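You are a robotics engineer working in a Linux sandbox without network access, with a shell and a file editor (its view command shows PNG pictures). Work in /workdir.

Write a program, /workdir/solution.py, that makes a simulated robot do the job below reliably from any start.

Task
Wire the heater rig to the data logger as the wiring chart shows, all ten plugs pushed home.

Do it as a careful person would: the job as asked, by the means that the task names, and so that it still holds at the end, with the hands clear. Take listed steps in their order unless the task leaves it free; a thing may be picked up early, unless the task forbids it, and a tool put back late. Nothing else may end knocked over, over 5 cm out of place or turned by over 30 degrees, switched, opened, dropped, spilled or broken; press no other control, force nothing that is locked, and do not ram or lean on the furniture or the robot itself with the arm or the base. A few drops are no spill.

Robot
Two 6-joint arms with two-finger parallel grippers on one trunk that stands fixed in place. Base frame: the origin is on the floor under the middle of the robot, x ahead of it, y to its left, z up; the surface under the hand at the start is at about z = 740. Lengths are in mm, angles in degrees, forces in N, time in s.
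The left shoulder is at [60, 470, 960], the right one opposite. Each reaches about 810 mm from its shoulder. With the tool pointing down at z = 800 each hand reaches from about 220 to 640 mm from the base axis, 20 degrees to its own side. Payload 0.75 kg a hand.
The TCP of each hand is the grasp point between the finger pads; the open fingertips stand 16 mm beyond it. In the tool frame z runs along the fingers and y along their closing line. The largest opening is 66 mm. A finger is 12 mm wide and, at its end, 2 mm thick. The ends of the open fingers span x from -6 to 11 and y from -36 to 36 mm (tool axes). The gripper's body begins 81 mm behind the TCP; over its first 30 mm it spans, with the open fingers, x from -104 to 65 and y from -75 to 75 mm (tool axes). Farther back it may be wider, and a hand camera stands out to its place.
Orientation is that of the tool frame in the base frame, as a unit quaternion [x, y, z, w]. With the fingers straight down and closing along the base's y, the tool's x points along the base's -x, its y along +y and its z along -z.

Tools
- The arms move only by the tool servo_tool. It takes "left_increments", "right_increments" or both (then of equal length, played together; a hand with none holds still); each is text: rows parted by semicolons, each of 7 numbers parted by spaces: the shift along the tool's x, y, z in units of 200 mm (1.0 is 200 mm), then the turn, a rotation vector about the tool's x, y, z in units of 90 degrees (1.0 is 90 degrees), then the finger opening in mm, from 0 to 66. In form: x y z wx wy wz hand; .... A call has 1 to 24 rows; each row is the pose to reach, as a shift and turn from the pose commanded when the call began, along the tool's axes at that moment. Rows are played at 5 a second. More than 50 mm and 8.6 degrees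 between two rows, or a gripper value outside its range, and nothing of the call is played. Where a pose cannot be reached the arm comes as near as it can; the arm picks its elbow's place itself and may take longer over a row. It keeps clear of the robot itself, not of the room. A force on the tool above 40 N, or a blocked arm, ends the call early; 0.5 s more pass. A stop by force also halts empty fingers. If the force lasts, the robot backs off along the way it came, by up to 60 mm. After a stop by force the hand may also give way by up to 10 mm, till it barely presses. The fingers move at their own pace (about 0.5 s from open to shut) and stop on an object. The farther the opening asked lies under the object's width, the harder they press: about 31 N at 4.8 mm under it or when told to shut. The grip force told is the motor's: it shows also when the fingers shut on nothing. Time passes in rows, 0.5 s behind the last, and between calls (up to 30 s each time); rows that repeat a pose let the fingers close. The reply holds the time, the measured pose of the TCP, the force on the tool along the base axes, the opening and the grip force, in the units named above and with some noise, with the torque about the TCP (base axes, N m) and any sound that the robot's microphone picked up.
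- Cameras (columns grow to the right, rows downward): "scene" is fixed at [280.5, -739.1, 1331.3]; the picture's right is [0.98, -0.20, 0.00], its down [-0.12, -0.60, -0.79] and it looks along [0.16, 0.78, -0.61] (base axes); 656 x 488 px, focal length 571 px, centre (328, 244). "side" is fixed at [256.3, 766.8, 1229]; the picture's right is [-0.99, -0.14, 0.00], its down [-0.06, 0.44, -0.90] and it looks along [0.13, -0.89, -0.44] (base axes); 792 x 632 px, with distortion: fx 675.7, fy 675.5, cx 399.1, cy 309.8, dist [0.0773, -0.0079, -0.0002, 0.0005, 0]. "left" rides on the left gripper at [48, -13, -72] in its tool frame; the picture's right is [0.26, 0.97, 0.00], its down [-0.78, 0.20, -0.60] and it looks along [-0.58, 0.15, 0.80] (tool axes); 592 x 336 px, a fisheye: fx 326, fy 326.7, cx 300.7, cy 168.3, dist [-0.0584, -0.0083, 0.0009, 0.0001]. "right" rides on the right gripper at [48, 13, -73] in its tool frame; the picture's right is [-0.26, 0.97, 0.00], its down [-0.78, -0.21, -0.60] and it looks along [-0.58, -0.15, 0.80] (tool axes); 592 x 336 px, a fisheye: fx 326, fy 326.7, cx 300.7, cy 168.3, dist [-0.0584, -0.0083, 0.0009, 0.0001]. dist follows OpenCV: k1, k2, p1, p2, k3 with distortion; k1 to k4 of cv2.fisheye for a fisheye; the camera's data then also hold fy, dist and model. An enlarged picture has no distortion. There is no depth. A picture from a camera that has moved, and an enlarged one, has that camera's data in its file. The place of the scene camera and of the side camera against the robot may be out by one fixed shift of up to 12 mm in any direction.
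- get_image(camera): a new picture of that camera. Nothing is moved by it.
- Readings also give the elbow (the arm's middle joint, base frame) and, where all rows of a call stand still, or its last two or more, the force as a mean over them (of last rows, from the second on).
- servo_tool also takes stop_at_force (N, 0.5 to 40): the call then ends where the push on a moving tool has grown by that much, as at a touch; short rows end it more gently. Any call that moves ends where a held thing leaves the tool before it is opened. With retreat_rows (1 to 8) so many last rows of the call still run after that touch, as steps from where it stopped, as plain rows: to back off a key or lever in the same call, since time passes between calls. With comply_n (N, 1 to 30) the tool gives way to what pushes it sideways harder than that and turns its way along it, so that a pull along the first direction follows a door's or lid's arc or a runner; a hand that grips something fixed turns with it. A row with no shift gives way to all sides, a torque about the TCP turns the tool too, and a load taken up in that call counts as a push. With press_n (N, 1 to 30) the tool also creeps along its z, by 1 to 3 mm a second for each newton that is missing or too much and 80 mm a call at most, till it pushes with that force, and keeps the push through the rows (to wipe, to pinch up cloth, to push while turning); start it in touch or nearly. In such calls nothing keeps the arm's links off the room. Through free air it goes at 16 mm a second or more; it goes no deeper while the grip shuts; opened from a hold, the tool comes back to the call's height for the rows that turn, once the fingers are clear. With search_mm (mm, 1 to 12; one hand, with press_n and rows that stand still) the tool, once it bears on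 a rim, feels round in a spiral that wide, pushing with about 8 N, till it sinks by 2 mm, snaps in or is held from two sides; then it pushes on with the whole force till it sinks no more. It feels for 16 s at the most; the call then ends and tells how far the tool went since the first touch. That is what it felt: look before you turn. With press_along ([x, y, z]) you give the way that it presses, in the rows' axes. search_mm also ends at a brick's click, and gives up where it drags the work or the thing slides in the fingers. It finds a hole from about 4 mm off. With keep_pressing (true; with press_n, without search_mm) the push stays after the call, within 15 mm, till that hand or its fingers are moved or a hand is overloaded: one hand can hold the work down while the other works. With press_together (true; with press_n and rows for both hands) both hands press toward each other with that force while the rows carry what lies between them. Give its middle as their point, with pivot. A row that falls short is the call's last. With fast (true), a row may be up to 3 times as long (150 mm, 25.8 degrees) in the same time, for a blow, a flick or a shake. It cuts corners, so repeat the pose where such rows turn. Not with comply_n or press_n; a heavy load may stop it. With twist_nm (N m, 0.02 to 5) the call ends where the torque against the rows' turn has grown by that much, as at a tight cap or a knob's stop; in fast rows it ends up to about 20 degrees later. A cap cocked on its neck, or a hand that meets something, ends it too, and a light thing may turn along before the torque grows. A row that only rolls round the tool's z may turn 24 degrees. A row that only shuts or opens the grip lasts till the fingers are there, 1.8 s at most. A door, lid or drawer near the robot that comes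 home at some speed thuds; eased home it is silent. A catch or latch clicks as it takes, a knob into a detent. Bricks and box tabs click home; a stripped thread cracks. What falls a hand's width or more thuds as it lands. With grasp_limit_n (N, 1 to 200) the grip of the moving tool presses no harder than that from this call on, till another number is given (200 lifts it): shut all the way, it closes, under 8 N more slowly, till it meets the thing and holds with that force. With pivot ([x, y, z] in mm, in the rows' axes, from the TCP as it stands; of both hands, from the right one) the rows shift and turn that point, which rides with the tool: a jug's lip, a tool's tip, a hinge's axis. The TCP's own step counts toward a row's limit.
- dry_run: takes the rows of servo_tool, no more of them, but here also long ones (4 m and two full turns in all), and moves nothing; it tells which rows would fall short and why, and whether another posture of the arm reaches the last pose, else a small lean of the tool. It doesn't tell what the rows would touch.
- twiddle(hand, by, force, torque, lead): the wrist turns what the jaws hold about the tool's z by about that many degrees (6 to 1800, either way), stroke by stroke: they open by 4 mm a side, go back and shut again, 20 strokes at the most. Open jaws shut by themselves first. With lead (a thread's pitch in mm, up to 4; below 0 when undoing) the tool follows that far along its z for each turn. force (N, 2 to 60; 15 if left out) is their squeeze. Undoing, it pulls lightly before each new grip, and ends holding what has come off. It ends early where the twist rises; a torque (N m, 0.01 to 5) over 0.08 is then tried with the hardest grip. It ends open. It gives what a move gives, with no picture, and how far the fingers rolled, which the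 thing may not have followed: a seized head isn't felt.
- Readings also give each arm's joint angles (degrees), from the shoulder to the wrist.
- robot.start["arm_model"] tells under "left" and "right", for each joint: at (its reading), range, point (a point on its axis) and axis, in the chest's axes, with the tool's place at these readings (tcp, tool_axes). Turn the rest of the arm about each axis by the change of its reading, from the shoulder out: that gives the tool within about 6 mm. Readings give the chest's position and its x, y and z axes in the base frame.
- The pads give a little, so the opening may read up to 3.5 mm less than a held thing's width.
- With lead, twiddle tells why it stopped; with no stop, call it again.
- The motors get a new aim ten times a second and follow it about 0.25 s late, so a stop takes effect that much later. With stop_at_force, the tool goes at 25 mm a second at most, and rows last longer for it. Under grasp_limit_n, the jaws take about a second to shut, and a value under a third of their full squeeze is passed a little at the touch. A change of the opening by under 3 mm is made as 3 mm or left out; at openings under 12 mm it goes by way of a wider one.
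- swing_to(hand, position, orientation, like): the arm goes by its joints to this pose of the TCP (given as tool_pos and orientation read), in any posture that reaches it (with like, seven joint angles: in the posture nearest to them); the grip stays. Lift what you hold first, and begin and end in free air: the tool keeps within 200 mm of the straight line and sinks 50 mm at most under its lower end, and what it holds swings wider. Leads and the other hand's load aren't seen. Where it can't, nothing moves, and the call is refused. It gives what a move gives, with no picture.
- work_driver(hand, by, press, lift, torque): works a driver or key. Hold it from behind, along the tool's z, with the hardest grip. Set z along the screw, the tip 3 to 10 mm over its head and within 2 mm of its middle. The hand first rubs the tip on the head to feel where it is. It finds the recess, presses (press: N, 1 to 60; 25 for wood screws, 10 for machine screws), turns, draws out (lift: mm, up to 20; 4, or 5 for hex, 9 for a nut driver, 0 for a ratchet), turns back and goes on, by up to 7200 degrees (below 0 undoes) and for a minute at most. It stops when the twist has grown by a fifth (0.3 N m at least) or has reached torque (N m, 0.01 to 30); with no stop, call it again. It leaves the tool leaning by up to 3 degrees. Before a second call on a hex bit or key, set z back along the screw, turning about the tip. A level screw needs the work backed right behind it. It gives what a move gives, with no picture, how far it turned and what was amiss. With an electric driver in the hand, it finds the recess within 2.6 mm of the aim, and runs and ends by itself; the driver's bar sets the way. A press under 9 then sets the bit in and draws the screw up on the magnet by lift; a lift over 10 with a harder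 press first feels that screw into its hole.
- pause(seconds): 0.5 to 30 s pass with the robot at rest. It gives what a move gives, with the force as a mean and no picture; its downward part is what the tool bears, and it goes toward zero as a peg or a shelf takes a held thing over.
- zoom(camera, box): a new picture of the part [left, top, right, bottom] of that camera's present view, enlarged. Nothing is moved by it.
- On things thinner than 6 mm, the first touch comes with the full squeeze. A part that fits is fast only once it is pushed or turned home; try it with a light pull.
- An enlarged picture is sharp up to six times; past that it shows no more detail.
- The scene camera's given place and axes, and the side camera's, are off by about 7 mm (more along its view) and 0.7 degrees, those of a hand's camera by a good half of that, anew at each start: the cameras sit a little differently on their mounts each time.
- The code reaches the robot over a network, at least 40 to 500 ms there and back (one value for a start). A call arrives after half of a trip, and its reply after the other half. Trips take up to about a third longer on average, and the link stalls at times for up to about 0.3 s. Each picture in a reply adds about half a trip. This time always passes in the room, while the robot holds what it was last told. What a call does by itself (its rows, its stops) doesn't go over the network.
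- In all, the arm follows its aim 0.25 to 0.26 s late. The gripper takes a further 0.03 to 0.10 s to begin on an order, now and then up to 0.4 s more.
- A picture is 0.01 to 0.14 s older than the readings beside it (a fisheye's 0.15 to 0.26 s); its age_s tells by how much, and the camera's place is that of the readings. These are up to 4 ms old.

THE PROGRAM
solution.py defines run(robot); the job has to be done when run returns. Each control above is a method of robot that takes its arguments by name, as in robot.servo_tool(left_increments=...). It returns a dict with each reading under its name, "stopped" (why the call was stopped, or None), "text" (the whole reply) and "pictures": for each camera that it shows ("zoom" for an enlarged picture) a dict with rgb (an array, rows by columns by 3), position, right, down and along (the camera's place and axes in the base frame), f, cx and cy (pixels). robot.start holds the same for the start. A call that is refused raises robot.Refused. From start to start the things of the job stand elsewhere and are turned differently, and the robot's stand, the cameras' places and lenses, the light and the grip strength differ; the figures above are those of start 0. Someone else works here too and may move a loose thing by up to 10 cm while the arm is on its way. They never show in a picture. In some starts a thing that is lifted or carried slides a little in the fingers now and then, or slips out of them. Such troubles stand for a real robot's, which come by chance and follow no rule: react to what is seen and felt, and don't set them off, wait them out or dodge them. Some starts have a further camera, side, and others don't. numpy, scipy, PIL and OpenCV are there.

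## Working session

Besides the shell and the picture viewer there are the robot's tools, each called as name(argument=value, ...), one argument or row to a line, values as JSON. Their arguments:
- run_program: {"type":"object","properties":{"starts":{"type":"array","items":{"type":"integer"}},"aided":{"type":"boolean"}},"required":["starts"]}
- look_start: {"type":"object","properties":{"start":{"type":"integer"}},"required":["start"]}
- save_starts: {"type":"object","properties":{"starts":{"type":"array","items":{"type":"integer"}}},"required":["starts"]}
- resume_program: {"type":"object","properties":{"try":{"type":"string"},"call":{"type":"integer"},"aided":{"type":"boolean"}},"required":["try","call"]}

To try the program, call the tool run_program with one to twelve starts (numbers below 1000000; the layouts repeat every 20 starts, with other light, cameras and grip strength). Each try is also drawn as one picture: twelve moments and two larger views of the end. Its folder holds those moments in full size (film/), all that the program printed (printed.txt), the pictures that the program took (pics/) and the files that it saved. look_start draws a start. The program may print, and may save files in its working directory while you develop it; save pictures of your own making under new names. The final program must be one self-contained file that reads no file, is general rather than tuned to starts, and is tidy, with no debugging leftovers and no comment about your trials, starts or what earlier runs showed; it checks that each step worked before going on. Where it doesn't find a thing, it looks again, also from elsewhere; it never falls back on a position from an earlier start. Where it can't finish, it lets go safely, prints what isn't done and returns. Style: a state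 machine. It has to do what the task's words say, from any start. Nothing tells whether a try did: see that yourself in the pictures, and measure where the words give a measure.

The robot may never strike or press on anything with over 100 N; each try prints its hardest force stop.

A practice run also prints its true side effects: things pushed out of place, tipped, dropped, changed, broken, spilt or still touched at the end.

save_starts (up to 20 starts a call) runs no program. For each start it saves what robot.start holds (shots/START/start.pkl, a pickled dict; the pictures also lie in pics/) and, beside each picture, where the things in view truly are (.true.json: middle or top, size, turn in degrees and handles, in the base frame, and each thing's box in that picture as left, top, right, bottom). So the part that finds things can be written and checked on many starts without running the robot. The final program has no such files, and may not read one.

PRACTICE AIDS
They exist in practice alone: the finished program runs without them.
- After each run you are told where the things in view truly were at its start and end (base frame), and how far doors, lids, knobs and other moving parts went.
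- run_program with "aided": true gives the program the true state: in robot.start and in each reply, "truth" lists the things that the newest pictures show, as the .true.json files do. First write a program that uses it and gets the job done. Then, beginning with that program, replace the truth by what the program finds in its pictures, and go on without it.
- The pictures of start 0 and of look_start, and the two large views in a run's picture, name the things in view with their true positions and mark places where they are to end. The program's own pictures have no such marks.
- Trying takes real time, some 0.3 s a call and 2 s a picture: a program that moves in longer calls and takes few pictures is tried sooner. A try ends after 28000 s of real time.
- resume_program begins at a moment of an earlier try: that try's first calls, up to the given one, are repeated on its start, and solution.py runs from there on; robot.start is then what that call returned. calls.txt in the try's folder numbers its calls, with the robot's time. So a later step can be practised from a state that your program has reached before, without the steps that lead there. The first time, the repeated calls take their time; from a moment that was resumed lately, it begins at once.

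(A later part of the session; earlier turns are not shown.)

```bash
cd /workdir && head -c 24000 src/k_job.py
```

```text
# ---------------------------------------------------------------- the job

WIRING = (("BASE", "CH 2"), ("FIN", "CH 3"), ("AIR", "CH 1"), ("HEATER", "24 V"), ("FAN", "TACHO"))
LEAD_LENGTH = 500.0
CABLE_LENGTH = 445.0
PUSHES = (9, 16, 21, 25, 29, 33)
SETBACKS_PER_LEAD = 12
TOP_VIEWS = ((90, -30), (60, -25), (90, -15), (30, -15), (0, -5), (-30, 10))
SOCKET_VIEWS = ((0, -5), (-25, 0), (25, 0), (-40, 10))


class End:
    """One plug of a lead, with its socket and the hand that brings it there."""

    def __init__(self, hand, panel, label):
        self.hand, self.panel, self.label = hand, panel, label
        self.index = panel.labels.index(label)
        self.kind = panel.shapes[self.index]
        self.plug = None
        self.in_hand = None
        self.entered = self.home = False
        self.face, self.roll = panel.pose, 0.0
        self.poor_grips, self.troubles = [], 0

    @property
    def held(self):
        return self.in_hand is not None

    @property
    def loose(self):
        return not self.held and not self.entered

    @property
    def socket(self):
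        return self.face @ self.panel.socket(self.index)

    @property
    def seat(self):
        """The plug's pose when it is home."""
        return self.socket @ frame(roll=self.roll)

    def tool_at(self, depth, y=0.0, z=0.0):
        """The tool's pose at which the tips of the pins are so deep in the socket."""
        way = self.face[:3, :3] @ [depth - self.kind.pin_length, y, z]
        return shift(*way) @ self.seat @ inv(self.in_hand)

    def tips(self):
        """Where the tips of the pins are from the mouth of the socket."""
        return apply(inv(self.socket) @ self.hand.pose @ self.in_hand, [self.kind.pin_length, 0, 0])

    def overhangs(self, plug):
        """Whether this plug, once home, would keep the fingers from one that lies on the bench."""
        x, y, _ = apply(inv(self.socket), plug.middle)
        return -78 < x < 10 and abs(y) < 65


class Lead:
    def __init__(self, ends):
        self.ends, self.kind = ends, ends[0].kind
        self.setbacks = 0
        self.span = norm(ends[0].socket[:3, 3] - ends[1].socket[:3, 3])
        self.loop_depth = np.sqrt(2 * (CABLE_LENGTH / np.pi) ** 2 - (self.span / 2) ** 2)

    def __str__(self):
        return " to ".join(end.label for end in self.ends)

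    @property
    def done(self):
        return all(end.home for end in self.ends)

    @property
    def open(self):
        return not self.done and self.setbacks < SETBACKS_PER_LEAD

    def other(self, end):
        return self.ends[1 - self.ends.index(end)]

    def crowds(self, plug):
        """How near the loop that this lead will make comes to a plug on the bench, from 0 to 1."""
        a, b = (apply(end.socket, [-44, 0, 0])[:2] for end in self.ends)
        turn = np.linspace(0, np.pi, 40)[:, None]
        loop = (a + b) / 2 + (b - a) / 2 * np.cos(turn) - [self.loop_depth, 0] * np.sin(turn)
        return np.exp(-(norm(loop - plug.middle[:2]).min() / 40) ** 2)


class Job:
    """The state machine. Each state is a method that does one step and returns the next state."""

    def __init__(self, robot):
        self.robot = robot
        self.hands = [Hand(robot, "left"), Hand(robot, "right")]
        self.panels = {}
        self.leads, self.lead, self.end = [], None, None
        self.loose = {hand: [] for hand in self.hands}
        self.setbacks = 0
        self.inspections = 0

    def run(self):
        state = self.calibrate
        while state:
            try:
                state = state()
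            except (Trouble, self.robot.Refused) as trouble:
                print(f"{state.__name__}: {trouble}")
                self.setbacks += 1
                state = None if state == self.finish else self.recover

    @property
    def ends(self):
        return [end for lead in self.leads for end in lead.ends]

    @property
    def middle(self):
        """The point between the fronts of the two boxes."""
        return np.mean([panel.pose[:3, 3] for panel in self.panels.values()], 0)

    # ------------------------------------------------------------ states

    def calibrate(self):
        """Finds both boxes, and how the cameras and joints really stand."""
        play({hand: hand.route(shift(z=max(0, 960 - hand.pose[2, 3])) @ hand.pose, 26) for hand in self.hands})
        play({hand: hand.route(rest_pose(hand), 26) for hand in self.hands})
        for hand in self.hands:
            self.calibrate_camera(hand)
        self.find_panels()
        views = [view for hand in self.hands for view in self.view_panels(hand)]
        if calibrate_arms(self.hands, list(self.panels.values()), views) > 1.5:
            raise Trouble("the views of the boxes do not agree")
        for view in sorted(views, key=lambda view: norm(view.sockets - view.eye).mean()):
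            view.learn_lettering()
        self.leads = [Lead([End(hand, panel, next(label for label in pair if label in panel.labels))
                            for hand, panel in self.panels.items()]) for pair in WIRING]
        return self.survey

    def survey(self):
        """Finds the plugs of the leads that are still to be connected."""
        self.lead = None
        if not any(lead.open for lead in self.leads):
            return self.inspect
        for hand in self.hands:
            self.loose[hand] = self.search(hand, SHAPES, self.loose[hand])
        for hand in self.hands:
            self.withdraw(hand)
        return self.choose

    def choose(self):
        """Takes the lead that will be least in the way of the others; first has plugs moved from under its sockets."""
        options = [(*self.harm(lead, end, plug), lead, end, plug)
                   for lead in self.leads if lead.open for end in lead.ends
                   if self.loose_like(lead.other(end)) for plug in self.loose_like(end)]
        if not options:
            raise Trouble("no whole lead was found")
        _, under, self.lead, self.end, plug = min(options, key=lambda option: option[0])
        if under and self.lead.setbacks < 3:
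            self.move_aside(under[0])
            return self.survey
        print(f"connecting {self.lead}")
        self.lead.ends.sort(key=lambda end: end is not self.end)
        self.claim(self.end, plug)
        return self.fetch

    def proceed(self):
        """Decides on the next step for the lead in hand."""
        if self.lead.setbacks >= SETBACKS_PER_LEAD:
            return self.give_up
        for self.end in self.lead.ends:
            if self.end.loose:
                return self.fetch if self.end.plug else self.pair
            if not self.end.held and not self.end.home:
                return self.check
        return self.survey if self.lead.done else self.carry

    def fetch(self):
        """Picks a plug up; one that cannot be gripped well or has its K down is first moved or turned over."""
        end = self.end
        picture = self.look_again(end)
        busy = clutter(picture, end.plug)
        roll = self.roll_needed(end, picture)
        grip = self.choose_grip(end.hand, end.plug, busy, end, roll)
        spot = None if grip.firm else self.free_spot(end.hand, end.plug, grip, busy, roll)
        self.approach(end.hand, end.plug, grip)
        end.poor_grips.append(grip)
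        self.take(end.hand, end.plug, grip)
        self.lift(end.hand, end.plug, grip, busy)
        if grip.firm:
            end.in_hand, end.troubles = grip.held(end.plug), 0
            self.locate_held(end, self.look_at_held(end), 2.0)
        else:
            self.set_down(end.hand, end.plug, grip, spot)
            self.lead.setbacks += 0.5
        end.poor_grips.pop()
        return self.proceed

    def pair(self):
        """Finds the other end of the lead in hand; among several of one kind, by which one follows a tug."""
        end, first = self.end, self.lead.other(self.end)
        before = self.search_like(end)
        for _ in range(6):
            if len(before) == 1 == self.count_loose(end.hand, end.kind):
                self.claim(end, before[0])
                return self.proceed
            if not first.held:
                raise Trouble("the lead is not in hand")
            grip = first.hand.pose
            away = unit((grip[:3, 3] - np.mean([plug.middle for plug in before], 0)) * [1, 1, 0])
            self.go(first.hand, shift(*35 * away) @ grip, first, 8.0)
            after = self.search_like(end)
            moves = sorted(((norm((new.middle - old.middle)[:2]), (new.middle - old.middle) @ away, new)
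                            for old, new in matched(before, after)), key=lambda item: -item[0])
            print("moves", [(round(m[0]), round(m[1]), round(norm(m[2].middle - first.hand.pose[:3, 3]))) for m in moves])
            distance, followed, plug = moves[0]
            taut = abs(norm(plug.middle - first.hand.pose[:3, 3]) - LEAD_LENGTH) < 45
            if taut and 12 < followed <= distance < 50 and all(other[0] < 0.45 * followed for other in moves[1:]):
                self.claim(end, plug)
                self.go(first.hand, shift(*-25 * away) @ first.hand.pose, first, 8.0)
                return self.proceed
            before = after
        raise Trouble("no plug followed the tug")

    def carry(self):
        """Brings the held plugs in front of their sockets, both at once so that the cable stays slack."""
        held = [end for end in self.lead.ends if end.held]
        for self.end in held:
            if not self.can_plug_in(self.end):
                return self.regrip
        lifts = {end.hand: shift(0, -12 * end.hand.side, 22 - end.tips()[2]) @ end.hand.pose
                 for end in held if end.tips()[2] < 10}
        if lifts:
            play({hand: hand.route(pose, 12.0) for hand, pose in lifts.items()})
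        self.end, waiting = held[0], np.clip(390 - self.lead.span, 25, 110)
        follow_ways({end.hand: plan_way(end.hand, end.tool_at(-42, waiting * end.hand.side * (end is not self.end), 22),
                                        self.blocks(), apply(end.in_hand, end.kind.outline), 16.0) for end in held})
        return self.insert

    def insert(self):
        """Steers the pins into the socket by sight, until a light push shows that they have entered."""
        end = self.end
        move(end.hand, end.tool_at(-30, 0, 6), 8.0)
        self.sight(end)
        for y, z in ((0, 0), (0, 0), (0, 1.2), (0, -1.2), (1.2, 0), (-1.2, 0)):
            for depth in (-14, -7, -2.5):
                if not self.can_plug_in(end):
                    return self.regrip
                move(end.hand, end.tool_at(depth, y, z), 8.0 if depth < -10 else 4.0)
                self.sight(end)
            if norm(end.tips()[1:] - [y, z]) < 2.2:
                move(end.hand, end.tool_at(1.5, y, z), 2.0, in_touch=True)
                self.press(end, PUSHES[0])
                if end.tips()[0] > 3 and norm(end.tips()[1:]) < 2:
                    return self.push
            self.back_off(end)
        raise Trouble(f"the plug did not enter {end.label}")

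    def push(self):
        """Pushes ever harder until the plug snaps home, then lets go."""
        end, snaps = self.end, self.end.hand.snaps
        end.entered = True
        for force in PUSHES[1:]:
            self.press(end, force)
            if end.hand.snaps > snaps or end.tips()[0] > end.kind.pin_length:
                break
        play({end.hand: [end.hand.joints]}, in_touch=True, least_rows=4)
        end.home = end.hand.snaps > snaps and end.tips()[0] > end.kind.pin_length - 4
        print(f"{end.label}: pushed with {force} N, {'snapped home' if end.home else 'no snap heard'}")
        self.let_go(end)
        return self.proceed

    def check(self):
        """Looks whether a plug that has entered its socket is home; if it is only part way in, takes it again."""
        end = self.end
        self.judge_seat(end)
        if end.home or not end.entered:
            self.withdraw(end.hand)
            return self.proceed
        self.lead.setbacks += 2
        grip = Grip(20, 25, angles(end.plug.pose)[2], 4.5, 0, True)
        self.approach(end.hand, end.plug, grip)
        self.take(end.hand, end.plug, grip)
        end.in_hand, end.roll = grip.held(end.plug), grip.lean
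        self.sight(end)
        return self.push

    def regrip(self):
        """Lays down a plug that sits badly in the fingers, to take it anew."""
        self.lead.setbacks += 1
        self.put_back(self.end)
        return self.proceed

    def inspect(self):
        """Looks at every plugged socket once more; a plug that is not home is taken up again."""
        self.inspections += 1
        for hand in self.hands:
            for end in sorted(self.ends, key=lambda end: end.index):
                if end.hand is hand and end.home:
                    self.judge_seat(end)
            self.withdraw(hand)
        self.lead = next((lead for lead in self.leads if lead.open), None)
        return self.proceed if self.lead and self.inspections < 5 else self.finish

    def recover(self):
        """After a setback: finds out what the hands still hold, gets clear, and goes on if there is hope."""
        reply = self.robot.pause(seconds=0.8)
        for hand in self.hands:
            hand.note(reply)
        if self.setbacks > 40:
            return self.finish
        for end in self.ends:
            if end.held and end.hand.gap < end.plug.shape.width - 4:
                end.plug.pose, end.in_hand = end.hand.pose @ end.in_hand, None
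            elif end.held and end.entered:
                self.let_go(end)
            elif end.held and end.tips()[0] > -20 and norm(end.tips()[1:]) < 20:
                self.back_off(end)
        for hand in self.hands:
            if not any(end.held and end.hand is hand for end in self.ends):
                self.withdraw(hand)
        if not self.leads:
            return self.calibrate if self.setbacks < 4 else self.finish
        if not self.lead:
            return self.survey
        self.lead.setbacks += 1
        self.end.troubles += 1
        if self.end.held and self.end.troubles > 1:
            return self.regrip
        return self.proceed if any(end.plug for end in self.lead.ends) else self.survey

    def give_up(self):
        """Leaves a lead that has had too many setbacks, and turns to the others."""
        for end in self.lead.ends:
            if end.held:
                self.put_back(end)
        return self.survey

    def finish(self):
        """Leaves the hands empty and clear, and tells what is not done."""
        undone = [str(lead) for lead in self.leads if not lead.done] if self.leads else ["all the leads"]
        print("not connected: " + ", ".join(undone) if undone else "all ten plugs are home")
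        for end in self.ends:
            if end.held:
                self.put_back(end)
        for hand in self.hands:
            self.withdraw(hand)
        return None

    # ------------------------------------------------------------ getting about

    def blocks(self):
        """The boxes and the plugs in them."""
        blocks = [Block(panel.pose, *corners) for panel in self.panels.values() for corners in panel.blocks]
        return blocks + [Block.around(end.seat, end.kind) for end in self.ends if end.entered and end is not self.end]

    def obstacles(self, hand):
        """The fixed things and the other hand."""
        other = self.hands[1 - self.hands.index(hand)].pose
        return self.blocks() + [Block(other, (-115, -90, -260), (80, 90, -60)), Block(other, (-25, -65, -60), (25, 65, 20))]

    def go(self, hand, goal, end=None, step=26.0):
        """Takes a hand, and the plug that it holds, to a pose by a clear way."""
        load = apply(end.in_hand, end.kind.outline) if end else ()
        follow_ways({hand: plan_way(hand, goal, self.obstacles(hand), load, step)})

    def withdraw(self, hand):
        """Lifts an empty hand out of the work and rests it at its own side."""
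        if hand.pose[2, 3] < 830:
            if hand.opening == 0:
                set_opening(hand, max(hand.gap + 8, 14))
            self.back_out(hand, 30.0, 6.0)
            self.back_out(hand, 60.0, 20.0)
        hand.opening = FULL_OPENING
        self.go(hand, rest_pose(hand))

    def back_out(self, hand, distance, step):
        """Raises the hand within the plane of its pads, and away from the boxes once it is above the plugs."""
        pose = hand.pose
        up = unit(UP - pose[:3, 1] * pose[2, 1])
        move(hand, shift(*distance * up - [0.4 * distance * (distance > 40), 0, 0]) @ pose, step)

    # ------------------------------------------------------------ calibrating

    def calibrate_camera(self, hand):
        for x, y, tilt in ((380, 330, -20), (330, 200, -25), (330, 330, -35), (300, 100, -20)):
            move(hand, hand_pose([x, y * hand.side, 930], 0, tilt), hold=2)
            if calibrate_mount(hand):
                return move(hand, rest_pose(hand))
        raise Trouble(f"the {hand.name} camera does not show the fingers clearly")

    def find_panels(self):
        """Finds each box by the colours of its sockets, and gives it to the hand on its side."""
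        sightings = {panel: [] for panel in make_panels()}
        for x, y, tilt in ((350, 140, 15), (300, 60, 10), (330, 260, 20)):
            for hand in self.hands:
                move(hand, hand_pose([x, y * hand.side - 25, 920], 0, tilt), hold=2)
                picture = hand.look()
                for panel, found in sightings.items():
                    found.append(panel.find(picture, picture.hidden))
                move(hand, rest_pose(hand))
            pairs = [pair for pair in itertools.product(*sightings.values())
                     if min(share for _, share in pair) > 0.55 and abs(pair[0][0][1, 3] - pair[1][0][1, 3]) > 200]
            if pairs:
                for panel, (pose, _) in zip(sightings, max(pairs, key=lambda pair: pair[0][1] + pair[1][1])):
                    panel.pose = frame(pose[:3, 3], angles(pose)[0])
                self.panels = dict(zip(self.hands, sorted(sightings, key=lambda panel: -panel.pose[1, 3])))
                return
        raise Trouble("the boxes were not found")

    def view_panels(self, hand):
        """Views of the hand's own box from several sides, and one of the other box."""
        own = self.panels[hand]
        other = next(panel for panel in self.panels.values() if panel is not own)
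        views = []
        for panel, distance, yaw, tilt in ((own, 280, 0, -5), (own, 270, 25, 15), (own, 250, 0, 22),
                                           (own, 300, -35, 10), (other, 350, -50, 25)):
            goal = view_pose(hand, panel.pose[:3, 3], distance, yaw * hand.side, tilt)
            if hand.reach(goal) is None:
                continue
            move(hand, goal, hold=2)
            picture = hand.look(panel.pose[:3, 3], 260)
            pose, share = panel.find(picture, picture.hidden)
            if share > 0.5 and norm(pose[:3, 3] - panel.pose[:3, 3]) < 60:
                pose = panel.track(picture, pose, 1, picture.hidden, (20, 20, 20, 10, 10, 10))[0]
                views.append(PanelView(hand, panel, picture, pose))
        move(hand, rest_pose(hand))
        if len(views) < 3:
            raise Trouble(f"the {own.name} was not seen from enough sides")
        return views

    # ------------------------------------------------------------ looking for plugs

    def views_of(self, hand, point, distance, field, ways):
        """Pictures of a point, one from each of the ways (yaw and tilt) that the hand can take."""
        for yaw, tilt in ways:
            goal = view_pose(hand, point, distance, yaw * hand.side, tilt)
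            room = clearance(self.obstacles(hand), apply(goal, hand_points(FULL_OPENING)))
            if room > 15 and hand.reach(goal, bend=20) is not None:
                hand.opening = FULL_OPENING
                self.go(hand, goal)
                yield hand.look(point, field)

    def look_down(self, hand, point, distance, field, turn=0):
        """A picture from as straight above a point as the hand gets, or from a later one of its ways."""
        return next(self.views_of(hand, point, distance, field, TOP_VIEWS[turn:] + TOP_VIEWS[:turn]), None)

    def plugs_in(self, picture, kinds):
        """The loose plugs that a picture shows."""
        patches = [apply(end.socket, [(0, y, z) for y in (-15, 15) for z in (-10, 10)]) for end in self.ends]
        taken = [apply(end.seat, end.kind.corners) for end in self.ends if end.entered]
        picture.hidden = cover(picture, patches + taken, 2)
        return [plug for kind in kinds for plug in find_plugs(picture, kind)
                if plug.middle[0] < self.middle[0] + 85 and clearance(self.blocks(), plug.middle[None]) > 3]

    def count_loose(self, hand, kind):
        return sum(end.hand is hand and end.kind is kind and end.loose for end in self.ends)

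    def loose_like(self, end):
        """The known plugs of this end's kind on its side that no end has claimed."""
        return [plug for plug in self.loose[end.hand] if plug.kind is end.kind]

    def search(self, hand, kinds, hints):
        """Looks over the hand's side of the bench until its loose plugs of these kinds are found, or all is seen."""
        x, y, _ = self.middle
        places = [(x - back, y + hand.side * out, 360, 0) for back in (75, 190) for out in (220, 370)]
        places += [(x - back, y + hand.side * out, 300, turn) for back, turn in ((60, 0), (180, 0), (120, 3), (0, 3))
                   for out in (80, 200, 320, 440)]
        counts = {kind: self.count_loose(hand, kind) for kind in kinds}
        hints = [hint.middle[:2] for hint in hints if counts.get(hint.kind)]
        found = []

        def missing():
            return [kind for kind, count in counts.items() if sum(plug.kind is kind for plug in found) < count]

        while missing() and (hints or places):
            if hints:
                near = [hint for hint in hints if (np.abs(hint - hints[0]) < (130, 190)).all()]
                place = (*(np.min(near, 0) + np.max(near, 0)) / 2, 340, 0)
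                hints = [hint for hint in hints[1:] if (np.abs(hint - place[:2]) > (50, 100)).any()]
            else:
                place = places.pop(0)
            picture = self.look_down(hand, np.array([*place[:2], TABLE_Z]), place[2], 1.05 * place[2], place[3])
            if picture:
                seen = [plug for plug in self.plugs_in(picture, missing())
                        if hand.side * (plug.middle[1] - y + 200 * plug.pose[1, 0]) > -20]
                found = [plug for kind in counts for plug in merged(p for p in found + seen if p.kind is kind)]
        return [plug for kind, count in counts.items() for plug in [p for p in found if p.kind is kind][:count]]

    def search_like(self, end):
        """Finds anew the loose plugs of this end's kind on its side."""
        known = self.loose_like(end)
        found = self.search(end.hand, [end.kind], [end.plug] * bool(end.plug) + known)
        if not found:
            raise Trouble(f"no {end.kind.name} plug was found")
        self.loose[end.hand] = [plug for plug in self.loose[end.hand] if plug not in known] + found
        return found

    def claim(self, end, plug):
        end.plug, end.poor_grips = plug, []
        self.loose[end.hand].remove(plug)

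    def look_again(self, end):
        """A near view of an end's plug; if that is not where it was, it is searched for."""
        for turn in (0, 0, 1, 3):
            picture = self.look_down(end.hand, np.array([*end.plug.middle[:2], TABLE_Z + 7]), 270, 230, turn)
            others = self.loose_like(end)
            for plug in self.plugs_in(picture, [end.kind]) if picture else []:
                away = norm((plug.middle - end.plug.middle)[:2])
                if away < 40 and all(norm(plug.middle - other.middle) > away for other in others):
 
```

```bash
cd /workdir && tail -c +24001 src/k_job.py
```

```text
                   end.plug = plug
                    return picture
            pairs = matched(others + [end.plug], self.search_like(end))
            for old, new in pairs:
                if old is end.plug and len(pairs) > len(others):
                    self.loose[end.hand].remove(new)
                    end.plug = new
        raise Trouble(f"the plug for {end.label} was not found")

    def roll_needed(self, end, picture):
        """The way (1 or -1) in which a plug has to be rolled to bring its K up, or 0."""
        plug = end.plug
        if end.kind is not THERMOCOUPLE or plug.shape is plug.kind and plug.shows_mark(picture):
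            return 0
        if plug.shape is plug.kind:
            return 1 if len(end.poor_grips) % 2 else -1
        ways = sorted(((yaw, 10) for yaw in range(-60, 91, 30)),
                      key=lambda way: abs(np.cos(np.radians(way[0] * end.hand.side - angles(plug.pose)[0]))))
        for view in self.views_of(end.hand, plug.middle, 220, 130, ways):
            plug.pose = best_fit(view, plug.shape, nearby(plug.pose, 4), 2, (3, 2, 1), (3, 3, 3, 3, 3, 3))[0]
            seen = np.sign(apply(inv(plug.pose), view.eye)[1])
            return seen if plug.shows_mark(view, 90 * seen) else -seen
        return 1

    def judge_seat(self, end):
        """Looks steeply down on an end's socket and notes whether its plug is in it, and whether it is home."""
        self.end, shape, point = end, end.plug.shape, apply(end.socket, [-12, 0, 0])
        rolls = (0,) if end.kind is THERMOCOUPLE else (end.roll, end.roll / 2, 0, -20, 20, 40, -40)
        guesses = [end.socket @ frame([-out, y, 0], pitch=pitch, roll=roll) for out in np.arange(-2, 11, 1.5)
                   for y in (-2, 0, 2) for pitch in (0, -8) for roll in rolls]
        end.entered = end.home = False
        for picture in self.views_of(end.hand, point, 195, 120, SOCKET_VIEWS):
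            pose, share = best_fit(picture, shape, guesses, 3, (3, 2, 1), (3, 2, 1.5, 1 + len(rolls), 1.5, 1))
            gap = gap_to_face(picture, shape, pose)
            print(end.label, "gap", gap and round(gap, 1), round(share, 2), apply(inv(end.socket), pose[:3, 3]), angles(pose))
            if share > 0.5 and gap is not None:
                end.plug.pose, end.entered, end.home = pose, True, gap < 1.5
                return

    # ------------------------------------------------------------ handling plugs

    def harm(self, lead, end, plug):
        """How much it would hinder the rest to begin this lead with this plug, and the plugs under its sockets."""
        mate = min(self.loose_like(lead.other(end)), key=lambda other: abs(norm(other.middle - plug.middle) - LEAD_LENGTH))
        rest = [other for hand in self.hands for other in self.loose[hand] if other not in (plug, mate)]
        under = [other for other in rest if any(each.overhangs(other) for each in lead.ends)]
        room = self.middle[0] - (plug.middle[0] + mate.middle[0]) / 2
        deeper = lead.loop_depth - min(other.loop_depth for other in self.leads if other.open and other.kind is lead.kind)
        outward = abs(plug.middle[1] - self.middle[1]) - abs(mate.middle[1] - self.middle[1])
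        crowding = sum(lead.crowds(other) for other in rest)
        return 2.5 * len(under) + 0.5 * crowding + room / 70 + deeper / 50 + 0.1 * np.sign(outward), under

    def choose_roll(self, end, in_hand):
        """The least roll about its axis with which the hand can push a plug home that it holds so, or None."""
        for roll in (0,) if end.kind is THERMOCOUPLE else (0, 10, 18, 26, 34):
            tool = end.socket @ frame(roll=-roll * end.hand.side) @ inv(in_hand)
            room = clearance(self.blocks(), apply(tool, hand_points(end.kind.width + 9)))
            if room > 2 and end.hand.reach(tool, bend=40) is not None:
                return -roll * end.hand.side
        return None

    def can_plug_in(self, end):
        """Whether the plug sits in the fingers so that it can be pushed home; sets the roll for that."""
        roll = self.choose_roll(end, end.in_hand)
        end.roll = end.roll if roll is None else roll
        return roll is not None

    def choose_grip(self, hand, plug, busy, end=None, roll=0):
        """The best grip that the hand can reach; a firm one only if it also serves to plug that end in."""
        neighbours = [Block.around(other.pose, other.shape) for other in self.loose[hand]
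                      if 12 < norm(other.middle - plug.middle) < 120]
        obstacles, options = self.obstacles(hand), []
        for grip in GRIPS:
            cost = grip.cost(plug, busy) if (grip.can_roll(plug, roll) if roll else end or not grip.firm) else None
            if cost is not None:
                options.append((cost + sum(map(grip.resembles, end.poor_grips if end else [])), grip))
        best, rolls = (np.inf, None), {}
        for cost, grip in sorted(options, key=lambda option: option[0]):
            if cost >= best[0]:
                break
            tool = grip.place(plug)[0]
            points = apply(tool, hand_points(grip.opening(plug)))
            room = clearance(obstacles, points)
            cost += 0.25 * max(0.0, 5 - room) + 0.7 * np.clip(2.5 - clearance(neighbours, points), 0, 6)
            if room < (2.0 if grip.firm else 0.0) or cost >= best[0] or hand.reach(tool, bend=25) is None:
                continue
            if grip.firm and (grip.along, grip.tilt) not in rolls:
                rolls[grip.along, grip.tilt] = self.choose_roll(end, grip.held(plug))
            if not grip.firm or rolls[grip.along, grip.tilt] is not None:
                best = cost, grip
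        if best[1] is None:
            raise Trouble(f"the {plug.kind.name} plug lies where the fingers cannot get at it")
        print(f"grip {best[0]:.1f} {list(vars(best[1]).values())} roll {roll}", plug.middle, angles(plug.pose))
        return best[1]

    def approach(self, hand, plug, grip):
        """Brings the open fingers just above a plug, and checks its place from there."""
        hand.opening = grip.opening(plug)
        self.go(hand, grip.above(plug, 45))
        move(hand, grip.above(plug, 21), 8.0)
        for _ in range(3):
            pose, share = best_fit(hand.look(plug.middle, 100), plug.shape, nearby(plug.pose, 6), 3, (3, 2, 1),
                                   (3, 3, 3, 4, 4, 3))
            print("near", round(share, 2), untwist(inv(plug.pose) @ pose))
            if share < 0.45:
                raise Trouble(f"the {plug.kind.name} plug is not where it was")
            plug.pose = pose
            if norm(difference(grip.above(plug, 21), hand.pose)[:2]) < 3:
                return
            move(hand, grip.above(plug, 20), 5.0)

    def take(self, hand, plug, grip):
        """Comes down over a plug and grips it."""
        move(hand, grip.above(plug, 10), 5.0)
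        move(hand, grip.above(plug, 0), 4.0, in_touch=True)
        sunk = difference(grip.above(plug, 0), hand.pose)[2]
        if abs(sunk) > 1.2 and sunk > -4:
            move(hand, shift(z=sunk) @ grip.above(plug, 0), 4.0, in_touch=True)
        print('down', round(sunk, 1), difference(grip.above(plug, 0), hand.pose)[:3], hand.force)
        set_opening(hand, 0)
        if not -3.5 - grip.by_boot < hand.gap - grip.width(plug) < 0.8 + 2 * (not grip.firm):
            raise Trouble(f"the fingers closed to {hand.gap:.1f} mm on the {plug.kind.name} plug")

    def lift(self, hand, plug, grip, busy):
        """Lifts a gripped plug; it is first drawn out from under a cable that lies across it."""
        ahead = np.arange(-grip.along + 6, plug.kind.pin_length, 2.0)
        if all(busy(apply(plug.pose, [(x, side * (plug.shape.width / 2 + 3), 3) for x in ahead])).max() > 0.6
               for side in (1, -1)):
            back = grip.along + plug.kind.pin_length + 4
            move(hand, shift(*4 * UP - back * unit(plug.pose[:3, 0] * [1, 1, 0])) @ hand.pose, 6.0)
        self.back_out(hand, 24.0, 6.0)

    def free_spot(self, hand, plug, grip, busy, roll=0):
        """A pose nearby in which to lay a plug down, rolled over if asked, in easy reach and clear of the sockets."""
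        anchors = [end.hand.pose[:3, 3] if end.held else end.seat[:3, 3]
                   for end in (self.lead.ends if self.lead else []) if not end.loose]
        yaw, roll = angles(plug.pose)[0], roll * (72 if plug.shape is plug.kind else 42)
        height = TABLE_Z - apply(frame(roll=roll), plug.shape.corners)[:, 2].min()
        spread = [(x, y, -4) for x in np.arange(-36, 12, 4) for y in np.arange(-24, 25, 4)]
        options = []
        for x, y in itertools.product(np.arange(-130, 41, 10), np.arange(-60, 101, 10) * hand.side):
            spot = Lying(plug.kind, plug.shape, frame([*plug.pose[:2, 3] + (x, y), TABLE_Z + 6.5], yaw))
            slack = min((LEAD_LENGTH - 15 - norm(spot.middle - anchor) for anchor in anchors), default=50)
            on_bench = spot.middle[0] > min(plug.middle[0], self.middle[0] - 190)
            if on_bench and (roll or np.hypot(x, y) > 25) and not any(end.overhangs(spot) for end in self.ends):
                cost = 6 * busy(apply(spot.pose, spread)).mean() + np.hypot(x, y) / 150 + max(0, -slack) / 10
                options.append((cost, spot))
        for _, spot in sorted(options, key=lambda option: option[0]):
            pose = frame([*spot.pose[:2, 3], height + 2], yaw, roll=roll)
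            tools = pose @ inv(grip.held(plug)), GRIPS[0].place(spot)[0]
            if all(clearance(self.obstacles(hand), apply(tool, hand_points(36))) > 4
                   and hand.reach(tool, bend=35) is not None for tool in tools):
                return pose
        raise Trouble(f"there is no free spot for the {plug.kind.name} plug")

    def set_down(self, hand, plug, grip, spot):
        """Lays down a plug that was taken only to be moved."""
        opening = grip.opening(plug) + 2
        tool = above_bench(spot @ inv(grip.held(plug)), opening, 0.5)
        self.go(hand, shift(z=20) @ tool, step=10.0)
        move(hand, tool, 5.0, in_touch=True)
        set_opening(hand, opening)
        self.back_out(hand, 30.0, 6.0)
        self.back_out(hand, 60.0, 20.0)
        plug.pose = spot

    def move_aside(self, plug):
        """Moves a plug of another lead from under the sockets."""
        hand = next(hand for hand in self.hands if plug in self.loose[hand])
        self.lead.setbacks += 1
        picture = self.look_down(hand, plug.middle, 270, 230)
        for seen in self.plugs_in(picture, [plug.kind]) if picture else []:
            if norm(seen.middle - plug.middle) < 20:
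                plug.pose, plug.shape = seen.pose, seen.shape
                busy = clutter(picture, plug)
                grip = self.choose_grip(hand, plug, busy)
                spot = self.free_spot(hand, plug, grip, busy)
                self.approach(hand, plug, grip)
                self.take(hand, plug, grip)
                self.lift(hand, plug, grip, busy)
                return self.set_down(hand, plug, grip, spot)

    def put_back(self, end):
        """Lays the held plug on the bench, clear of the boxes."""
        if end.entered:
            return self.let_go(end)
        pose = end.hand.pose @ end.in_hand
        spot = frame([min(pose[0, 3], end.face[0, 3] - 85), pose[1, 3], TABLE_Z + 11], angles(pose)[0])
        tool = above_bench(spot @ inv(end.in_hand), 36, 4.0)
        self.go(end.hand, shift(z=35) @ tool, end, 12.0)
        move(end.hand, tool, 6.0, in_touch=True)
        self.let_go(end)

    def let_go(self, end):
        end.plug.pose, end.in_hand = end.hand.pose @ end.in_hand, None
        set_opening(end.hand, end.plug.shape.width + 8)
        self.withdraw(end.hand)

    def back_off(self, end):
        """Draws the held plug straight back from its socket."""
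        move(end.hand, shift(*-8 * end.face[:3, 0]) @ end.hand.pose, 2.0, in_touch=True)
        move(end.hand, end.tool_at(-24), 5.0)

    def look_at_held(self, end):
        return end.hand.look(apply(end.hand.pose @ end.in_hand, [0, 0, 5]), 105)

    def locate_held(self, end, picture, doubt):
        """Measures where the plug sits in the fingers, searching more widely if it has slid."""
        tool, plug = end.hand.pose, end.plug
        if end.hand.gap < plug.shape.width - 4:
            raise Trouble(f"the plug for {end.label} is no longer in the fingers")
        expected = tool @ lined_up(end.in_hand, plug.shape)
        either_way = doubt > 1 and plug.kind is not THERMOCOUPLE
        fits = [(*shape.fit(picture, tool @ end.in_hand, (1 + doubt, 1.5, 1), hidden=picture.hidden, prior=expected,
                            spread=(doubt, 0.5, doubt, 1, 1 + 2 * doubt, 1)), shape)
                for shape in ((plug.kind, plug.kind.sideways) if either_way else (plug.shape,))]
        pose, share, shape = max(fits, key=lambda fit: fit[1] + 0.05 * (fit[2] is plug.kind))
        if either_way: print("shapes", [round(f[1], 2) for f in fits], end.hand.gap)
        if share < 0.6:
            guesses = [expected @ frame([x - 20, 0, z], pitch=pitch) @ shift(20)
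                       for x in range(-14, 15, 2) for z in range(-8, 9, 2) for pitch in range(-36, 37, 6)]
            wide = best_fit(picture, shape, guesses, 6, (3, 2, 1), (3, 0.5, 3, 1, 8, 1))
            print("wide", round(share, 2), round(wide[1], 2))
            pose, share = max((pose, share), wide, key=lambda fit: fit[1])
        if share < 0.45:
            raise Trouble(f"the plug for {end.label} is not seen in the fingers")
        slid = untwist(inv(tool @ end.in_hand) @ pose)
        if np.abs(slid).max() > 2: print("slid", slid)
        end.in_hand, plug.shape = inv(tool) @ pose, shape
        end.share = share

    def sight(self, end):
        """Measures the held plug and the face of the box in one picture."""
        picture = self.look_at_held(end)
        self.locate_held(end, picture, 0.7)
        bodies = [apply(end.hand.pose @ end.in_hand, end.plug.shape.outline)]
        bodies += [apply(other.seat, other.kind.outline) for other in self.ends if other.entered and other is not end]
        face, count = end.panel.track(picture, end.face, 3, cover(picture, bodies), (2, 3, 3, 0.5, 0.5, 0.5))
        if count > 18:
            end.face = face
        print(end.label, end.tips(), round(end.share, 2), count, end.hand.force)

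    def press(self, end, force):
        """Pushes the plug along its axis with this force, and looks how far it has gone."""
        hand = end.hand
        goal = end.tool_at(min(end.tips()[0] + 2, end.kind.pin_length))
        try:
            move(hand, goal, 2.0, hold=3, push=force * end.face[:3, 0], in_touch=True,
                 least_rows=2 if hand.strain.any() else 4)
        except Trouble as trouble:
            if "blocked" not in str(trouble):
                raise
        self.sight(end)


def rest_pose(hand):
    return hand_pose([330, 330 * hand.side, 980], 30 * hand.side, 0)


def above_bench(tool, opening, margin):
    """A tool's pose, raised if need be so that the open gripper stays so far above the bench."""
    return shift(z=max(0.0, TABLE_Z + margin - apply(tool, hand_points(opening))[:, 2].min())) @ tool


def nearby(pose, reach):
    """Poses shifted by up to so many millimetres from this one."""
    steps = np.arange(-reach, reach + 1, 2)
    return [pose @ shift(x, y) for x in steps for y in steps]


def matched(before, after):
    """Pairs the plugs of two looks so that they have moved as little as possible."""
    distances = np.array([[norm((old.middle - new.middle)[:2]) for new in after] for old in before])
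    return [(before[i], after[j]) for i, j in zip(*linear_sum_assignment(np.sqrt(distances + 3)))]


def run(robot):
    Job(robot).run()
```

```bash
cd /workdir && cat src/j_bench.py src/g_find.py
```

```text
# ---------------------------------------------------------------- keeping clear of things

@functools.lru_cache(maxsize=None)
def hand_points(gap):
    """Points on the outside of the gripper, in the tool frame."""
    points = []
    for side in (1, -1):
        for back in (0, 8, 16, 25, 35, 45, 57, 75, 95):
            flare = min(back, 57)
            points += [(x, side * (gap / 2 + 1.8 + 0.46 * flare), FINGER_LENGTH - back)
                       for x in (-1.8 - 0.2 * flare, 8.2 + 0.2 * flare)]
    points += itertools.product((-27, 0, 27), (-75, -50, -25, 0, 25, 50, 75), (-81, -110))
    points += itertools.product((-104, -78, -52), (-25, 0, 25), (-81, -125))
    points += itertools.product((45, 66), (-25, 0, 25), (-66, -110))
    points += itertools.product((-35, 35), (-45, 45), (-140, -170, -200, -240))
    return np.array(points, float)


class Block:
    """A box-shaped obstacle between two corners in some frame."""

    def __init__(self, pose, low, high):
        self.into, self.low, self.high = inv(pose), np.asarray(low, float), np.asarray(high, float)

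    @staticmethod
    def around(pose, shape):
        return Block(pose, shape.outline.min(0), shape.outline.max(0))

    def distance(self, points):
        """The least distance from these points; below zero if one lies within."""
        local = apply(self.into, points)
        beyond = np.maximum(self.low - local, local - self.high)
        return (norm(np.maximum(beyond, 0)) + np.minimum(beyond.max(1), 0)).min()


def clearance(blocks, points):
    return min((block.distance(points) for block in blocks), default=np.inf)


def plan_way(hand, goal, blocks, load=(), step=26.0):
    """Three routes, up, across and down, that take the hand and its load to the goal clear of the blocks."""
    points = np.concatenate([hand_points(round(max(hand.gap, hand.opening))), np.reshape(load, (-1, 3))])
    start = hand.pose
    least = min(12.0, clearance(blocks, apply(start, points)) - 1.5, clearance(blocks, apply(goal, points)) - 1.5)
    low = min(start[2, 3], goal[2, 3])
    for rise, back in ((0, 0), (0, 40), (40, 0), (40, 50), (0, 90), (90, 0), (90, 60), (150, 0), (150, 70)):
        stops = [shift(-back * (pose[2, 3] < 900), 0, max(0.0, low + rise - pose[2, 3])) @ pose
                 for pose in (start, goal)]
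        routes, near = [], hand.joints
        try:
            for last, pose in itertools.pairwise((start, *stops, goal)):
                routes.append(hand.route(pose, step, near) if norm(difference(pose, last)) > 0.5 else [])
                near = routes[-1][-1] if routes[-1] else near
        except Trouble:
            continue
        poses = (hand.chain.forward(joints + hand.offsets)[0] for route in routes for joints in route)
        if all(clearance(blocks, apply(pose, points)) > least for pose in poses):
            return routes
    raise Trouble(f"the {hand.name} hand has no clear way to {np.round(goal[:3, 3])}")


def follow_ways(ways):
    """Plays the planned routes of one hand or both."""
    for legs in zip(*ways.values()):
        if any(legs):
            play({hand: route for hand, route in zip(ways, legs) if route})


# ---------------------------------------------------------------- ways to take hold of a plug

BOOT_WIDTH = 7.0


class Grip:
    """A way to take a lying plug. Only a firm one will do for plugging in; the others serve to move it."""

    def __init__(self, along, tilt, lean, margin, height, firm):
        self.along, self.tilt, self.lean, self.margin, self.height, self.firm = along, tilt, lean, margin, height, firm
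        self.by_boot = along > 34

    def width(self, plug):
        return BOOT_WIDTH if self.by_boot else plug.shape.width

    def opening(self, plug):
        return self.width(plug) + 2 * self.margin

    def base(self, plug):
        """The level frame at the point of the plug's axis that is gripped."""
        yaw, pitch, _ = angles(plug.pose)
        return frame(apply(plug.pose, [-self.along, 0, 0]), yaw, np.clip(pitch, -15, 15))

    def place(self, plug):
        """The tool's pose, and by how much the bench keeps the fingertips from their full depth."""
        base = self.base(plug) @ frame(roll=self.lean)
        tool = base @ shift(z=-3) @ hand_pose([0, 0, 0], 0, self.tilt) @ shift(-3.2, 0, -FINGER_LENGTH)
        floor = np.clip(apply(plug.pose, plug.shape.corners)[:, 2].min(), TABLE_Z - 3, TABLE_Z + 2)
        tips = apply(tool, [(x, y * (self.opening(plug) / 2 + 1), FINGER_LENGTH) for x in (-1.8, 8.2) for y in (-1, 1)])
        short = max(0.0, floor + self.height - tips[:, 2].min()) / base[2, 2]
        return shift(*short * base[:3, 2]) @ tool, short

    def above(self, plug, height):
        """The tool's pose so far back on its way down."""
        tool = self.place(plug)[0]
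        return shift(*height * unit(UP + unit(UP - tool[:3, 1] * tool[2, 1]))) @ tool

    def footprints(self, plug):
        """Points on the bench that each finger sweeps as it comes down and closes."""
        across = self.width(plug) / 2 + np.linspace(1.0, self.margin + 4, 6)
        return [apply(self.base(plug), [(x, side * y, -2) for x in np.arange(-8, 9, 2) for y in across])
                for side in (1, -1)]

    def held(self, plug):
        """Where the plug will be in the tool's frame once the pads have lined it up."""
        tool = self.place(plug)[0]
        return inv(tool) @ plug.pose if self.by_boot else lined_up(inv(tool) @ plug.pose, plug.shape)

    def can_roll(self, plug, way):
        """Whether the hand can roll the plug far enough this way, with this grip, that it falls on its next side."""
        if plug.shape is plug.kind:
            return self.by_boot and self.lean * way <= -24
        return not self.firm and not self.by_boot and self.lean == 0

    def resembles(self, other):
        """How much it counts against this grip that the other one has failed."""
        return 0.7 * self.firm + 1.5 * ((self.along, self.height) == (other.along, other.height))

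    def cost(self, plug, busy):
        """How poor this grip is, or None if the fingers would not get hold."""
        short, skew = self.place(plug)[1], abs(self.lean - angles(plug.pose)[2])
        if short > (2.2 if self.by_boot else 3.8 if self.firm else 6.0) or skew > 27 and not self.by_boot:
            return None
        crowd = sum(np.sqrt(busy(points).mean()) for points in self.footprints(plug))
        cost = crowd * (4.0 if self.height < 4 else 1.5) + 0.25 * short + 0.02 * skew + 0.15 * (5.5 - self.margin)
        if self.firm:
            return cost + 0.06 * abs(self.along - 21) + 0.04 * abs(self.tilt - 25)
        return cost + 3.5 + 0.8 * self.by_boot + 0.01 * abs(self.tilt - 15)


def lined_up(in_hand, shape):
    """A plug's pose in the tool's frame, set square and midway between the pads."""
    ahead = unit(in_hand[:3, 0] * [1, 0, 1])
    pose = np.eye(4)
    pose[:3, :3] = np.c_[ahead, [0, 1, 0], np.cross(ahead, [0, 1, 0])]
    pose[:3, 3] = apply(in_hand, shape.middle) * [1, 0, 1] - pose[:3, :3] @ shape.middle
    return pose


def both_ways(*values):
    return sorted({sign * value for value in values for sign in (1, -1)}, key=abs)


GRIPS = ([Grip(*way, True) for way in itertools.product((21, 16, 26, 11), (25, 18, 11), both_ways(0, 6, 11, 16),
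                                                        (5.5, 3.5), (1.4, 4.6))]
         + [Grip(*way, False) for way in itertools.product((17, 27, 8), (15, 0, -15), both_ways(0, 10, 17, 23),
                                                           (4.0,), (1.0, 4.6))]
         + [Grip(42.5 - tilt / 12, tilt, lean, 4.0, 0.5, False)
            for tilt in (15, 0, -10) for lean in both_ways(0, 10, 18, 24, 28, 32)])


# ---------------------------------------------------------------- finding plugs

def thick_spots(picture, shape):
    """The pixels at the middles of the patches of a plug's colour that are too thick to be cable."""
    x, y = np.meshgrid(np.arange(-260.0, 260), np.arange(-260.0, 260))
    middle = picture.on_plane(np.array([picture.width, picture.height]) / 2, np.array([0, 0, TABLE_Z]), UP)
    pixels = picture.project(np.stack([middle[0] + x, middle[1] + y, 0 * x + TABLE_Z + 10], -1))
    mask = (sample(picture.cues, pixels)[..., shape.cue] > picture.levels[shape.cue]) & picture.inside(pixels)
    mask = (mask & (sample(picture.hidden.astype(np.uint8), pixels) == 0)).astype(np.uint8)
    if shape is THERMOCOUPLE:
        mask = cv2.morphologyEx(mask, cv2.MORPH_CLOSE, disc(1))
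    core = cv2.distanceTransform(mask, cv2.DIST_L2, 3)
    body = cv2.dilate((core > 4.4).astype(np.uint8), disc(4))
    ridge = cv2.GaussianBlur(body.astype(np.float32), (0, 0), 8)
    peaks = (ridge == cv2.dilate(ridge, disc(7))) & (ridge > 0.25)
    return pixels[peaks][np.argsort(-ridge[peaks])][:10]


def cue_at(picture, poses, points, cue):
    """A cue at some points of a frame; for several poses of that frame, one row for each."""
    poses = np.asarray(poses)
    places = np.asarray(points, float) @ np.swapaxes(poses[..., :3, :3], -1, -2) + poses[..., None, :3, 3]
    return sample(picture.cues, picture.project(np.atleast_3d(places.T).T))[..., cue].reshape(places.shape[:-1])


def cue_grid(picture, poses, xs, ys, z, cue):
    """A cue on a level grid in a plug's frame, with x and y as the last two axes."""
    values = cue_at(picture, poses, [(x, y, z) for x in xs for y in ys], cue)
    return values.reshape(*values.shape[:-1], len(xs), len(ys))


def cable_colour(picture, shape, poses):
    behind = -shape.length - np.arange(12, 20, 2.5)
    return np.median(cue_grid(picture, poses, behind, np.arange(-4, 5, 2), 0, shape.cue).max(-1), -1)


def boot_contrast(picture, shape, poses):
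    body = cue_grid(picture, poses, np.linspace(6 - shape.length, -6, 3), (-4, 4), shape.height / 2, DARK)
    boot = cue_grid(picture, poses, -shape.length - np.arange(1, 10, 1.5), (0,), 1, DARK)[..., 0]
    return np.sort(boot, -1)[..., -2:].mean(-1) - np.median(body, (-2, -1))


def signs_of_plug(picture, shape, pose):
    """How many of three signs show at this pose: the black boot, the cable behind it and the bright pins."""
    def darkness(ys, z):
        return cue_grid(picture, pose, np.linspace(0.45, 0.9, 4) * shape.pin_length, ys, z, DARK).min(1)

    pins = max(np.median(darkness((y - radius - 2.2, y + radius + 2.2), 0) - darkness(y + np.linspace(-radius, radius, 5), 1))
               for y, radius in shape.pins)
    cable = cable_colour(picture, shape, pose)
    return sum((boot_contrast(picture, shape, pose) > 0.45, cable > picture.levels[shape.cue], pins > 0.1))


def likeness(picture, shape, poses):
    """A quick score for a plug at each pose: its colour within its outline, none around it, its boot and cable."""
    corners = shape.corners - shape.middle
    inner = cue_at(picture, poses, shape.middle + corners - 1.5 * np.sign(corners), shape.cue)
    outer = cue_at(picture, poses, shape.middle + corners + 3 * np.sign(corners) * [1, 1, 0], shape.cue)
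    inner, outer, cable = (np.minimum(values, picture.levels[shape.cue] + 0.2)
                           for values in (inner, outer, cable_colour(picture, shape, poses)))
    return 4 * inner.mean(1) - 2 * outer.mean(1) + 0.5 * cable + 0.4 * np.clip(boot_contrast(picture, shape, poses), 0, 0.8)


def fits_from(picture, shape, guesses, count, reaches, spread):
    """Fits from the few most likely of many guesses, each with the share of its outline that agrees."""
    tried = []
    for k in np.argsort(-likeness(picture, shape, guesses))[:100]:
        corners = apply(guesses[k], shape.corners)
        if len(tried) < count and all(norm(corners - other).max() > 4 for other in tried):
            tried.append(corners)
            yield shape.fit(picture, guesses[k], reaches, hidden=picture.hidden, spread=spread)


def best_fit(*search):
    return max(fits_from(*search), key=lambda fit: fit[1])


class Lying:
    """A plug that lies loose; its shape is that of its kind, or the sideways one."""

    def __init__(self, kind, shape, pose, rating=0.0):
        self.kind, self.shape, self.pose, self.rating = kind, shape, pose, rating

    @property
    def middle(self):
        return apply(self.pose, self.shape.middle)

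    def shows_mark(self, picture, roll=0):
        """Whether the K and the screw are on the side that such a roll would bring to the top."""
        top = self.pose @ frame(roll=-roll)
        dark = cue_grid(picture, top, np.arange(-30, -4, 0.5), np.arange(-8, 8, 0.5), self.kind.height / 2, DARK)
        return np.mean(dark > np.median(dark) + 0.4) > 0.008


def plug_at(picture, kind, pixel):
    """The plug that lies on the bench at this pixel, or None."""
    best = None
    for shape in (kind, kind.sideways) if kind is THERMOCOUPLE else (kind,):
        middle = picture.on_plane(pixel, np.array([0, 0, TABLE_Z + shape.height / 2 + 0.5]), UP)
        slides = np.array([shift(shape.length / 2 + x, y) for x in range(-9, 10, 3) for y in range(-6, 7, 2)])
        guesses = np.concatenate([frame(middle, yaw) @ slides for yaw in range(0, 360, 8)])
        for pose, share in fits_from(picture, shape, guesses, 4, (3, 2, 1), (4, 4, 2, 4, 2.5, 10)):
            signs = signs_of_plug(picture, shape, pose)
            shown = in_view(picture, apply(pose, np.concatenate([shape.outline, kind.outline]))).mean()
            rating = share * shown + 0.15 * signs - 0.08 * (shape is not kind)
            if shown > 0.85 and signs >= 2 and rating > (best.rating if best else 0.92):
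                best = Lying(kind, shape, pose, rating)
            if best and best.rating > 1.3:
                return best
    return best


def merged(plugs):
    """One of each set of sightings of the same plug, the best first."""
    kept = []
    for plug in sorted(plugs, key=lambda plug: -plug.rating):
        if all(norm((plug.middle - other.middle)[:2]) > 0.5 * plug.kind.width + 7 for other in kept):
            kept.append(plug)
    return kept


def find_plugs(picture, kind):
    """The plugs of one kind that a picture shows."""
    return merged(filter(None, (plug_at(picture, kind, pixel) for pixel in thick_spots(picture, kind))))


def gap_to_face(picture, shape, pose):
    """How far a plug in its socket stands off the box, from where the socket's colour patch ends above it."""
    ahead = np.arange(-3, 14, 0.2)
    across = np.linspace(-0.3, 0.3, 7) * shape.width
    level = frame(pose[:3, 3], angles(pose)[0])
    colour = np.median(cue_grid(picture, level, ahead, across, PATCH_HALF_HEIGHT, shape.cue), 1)
    coloured = np.flatnonzero(colour > (np.median(colour[:5]) + colour.min()) / 2)
    return ahead[coloured[-1]] + PATCH_THICKNESS if np.ptp(colour) > 0.15 else None


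def clutter(picture, plug):
    """A function that tells for points whether a cable or another plug shows there (1), or nothing can be seen."""
    coloured = np.any([picture.cues[..., cue] > level for cue, level in picture.levels.items()], 0)
    own = cover(picture, [apply(plug.pose, plug.shape.corners)], 2)
    image = np.where(picture.hidden, 0.2, coloured & ~own).astype(np.float32)

    def at(points):
        pixels = picture.project(np.reshape(points, (1, -1, 3)))
        return np.where(picture.inside(pixels), sample(image, pixels), 0.2)[0]

    return at
```

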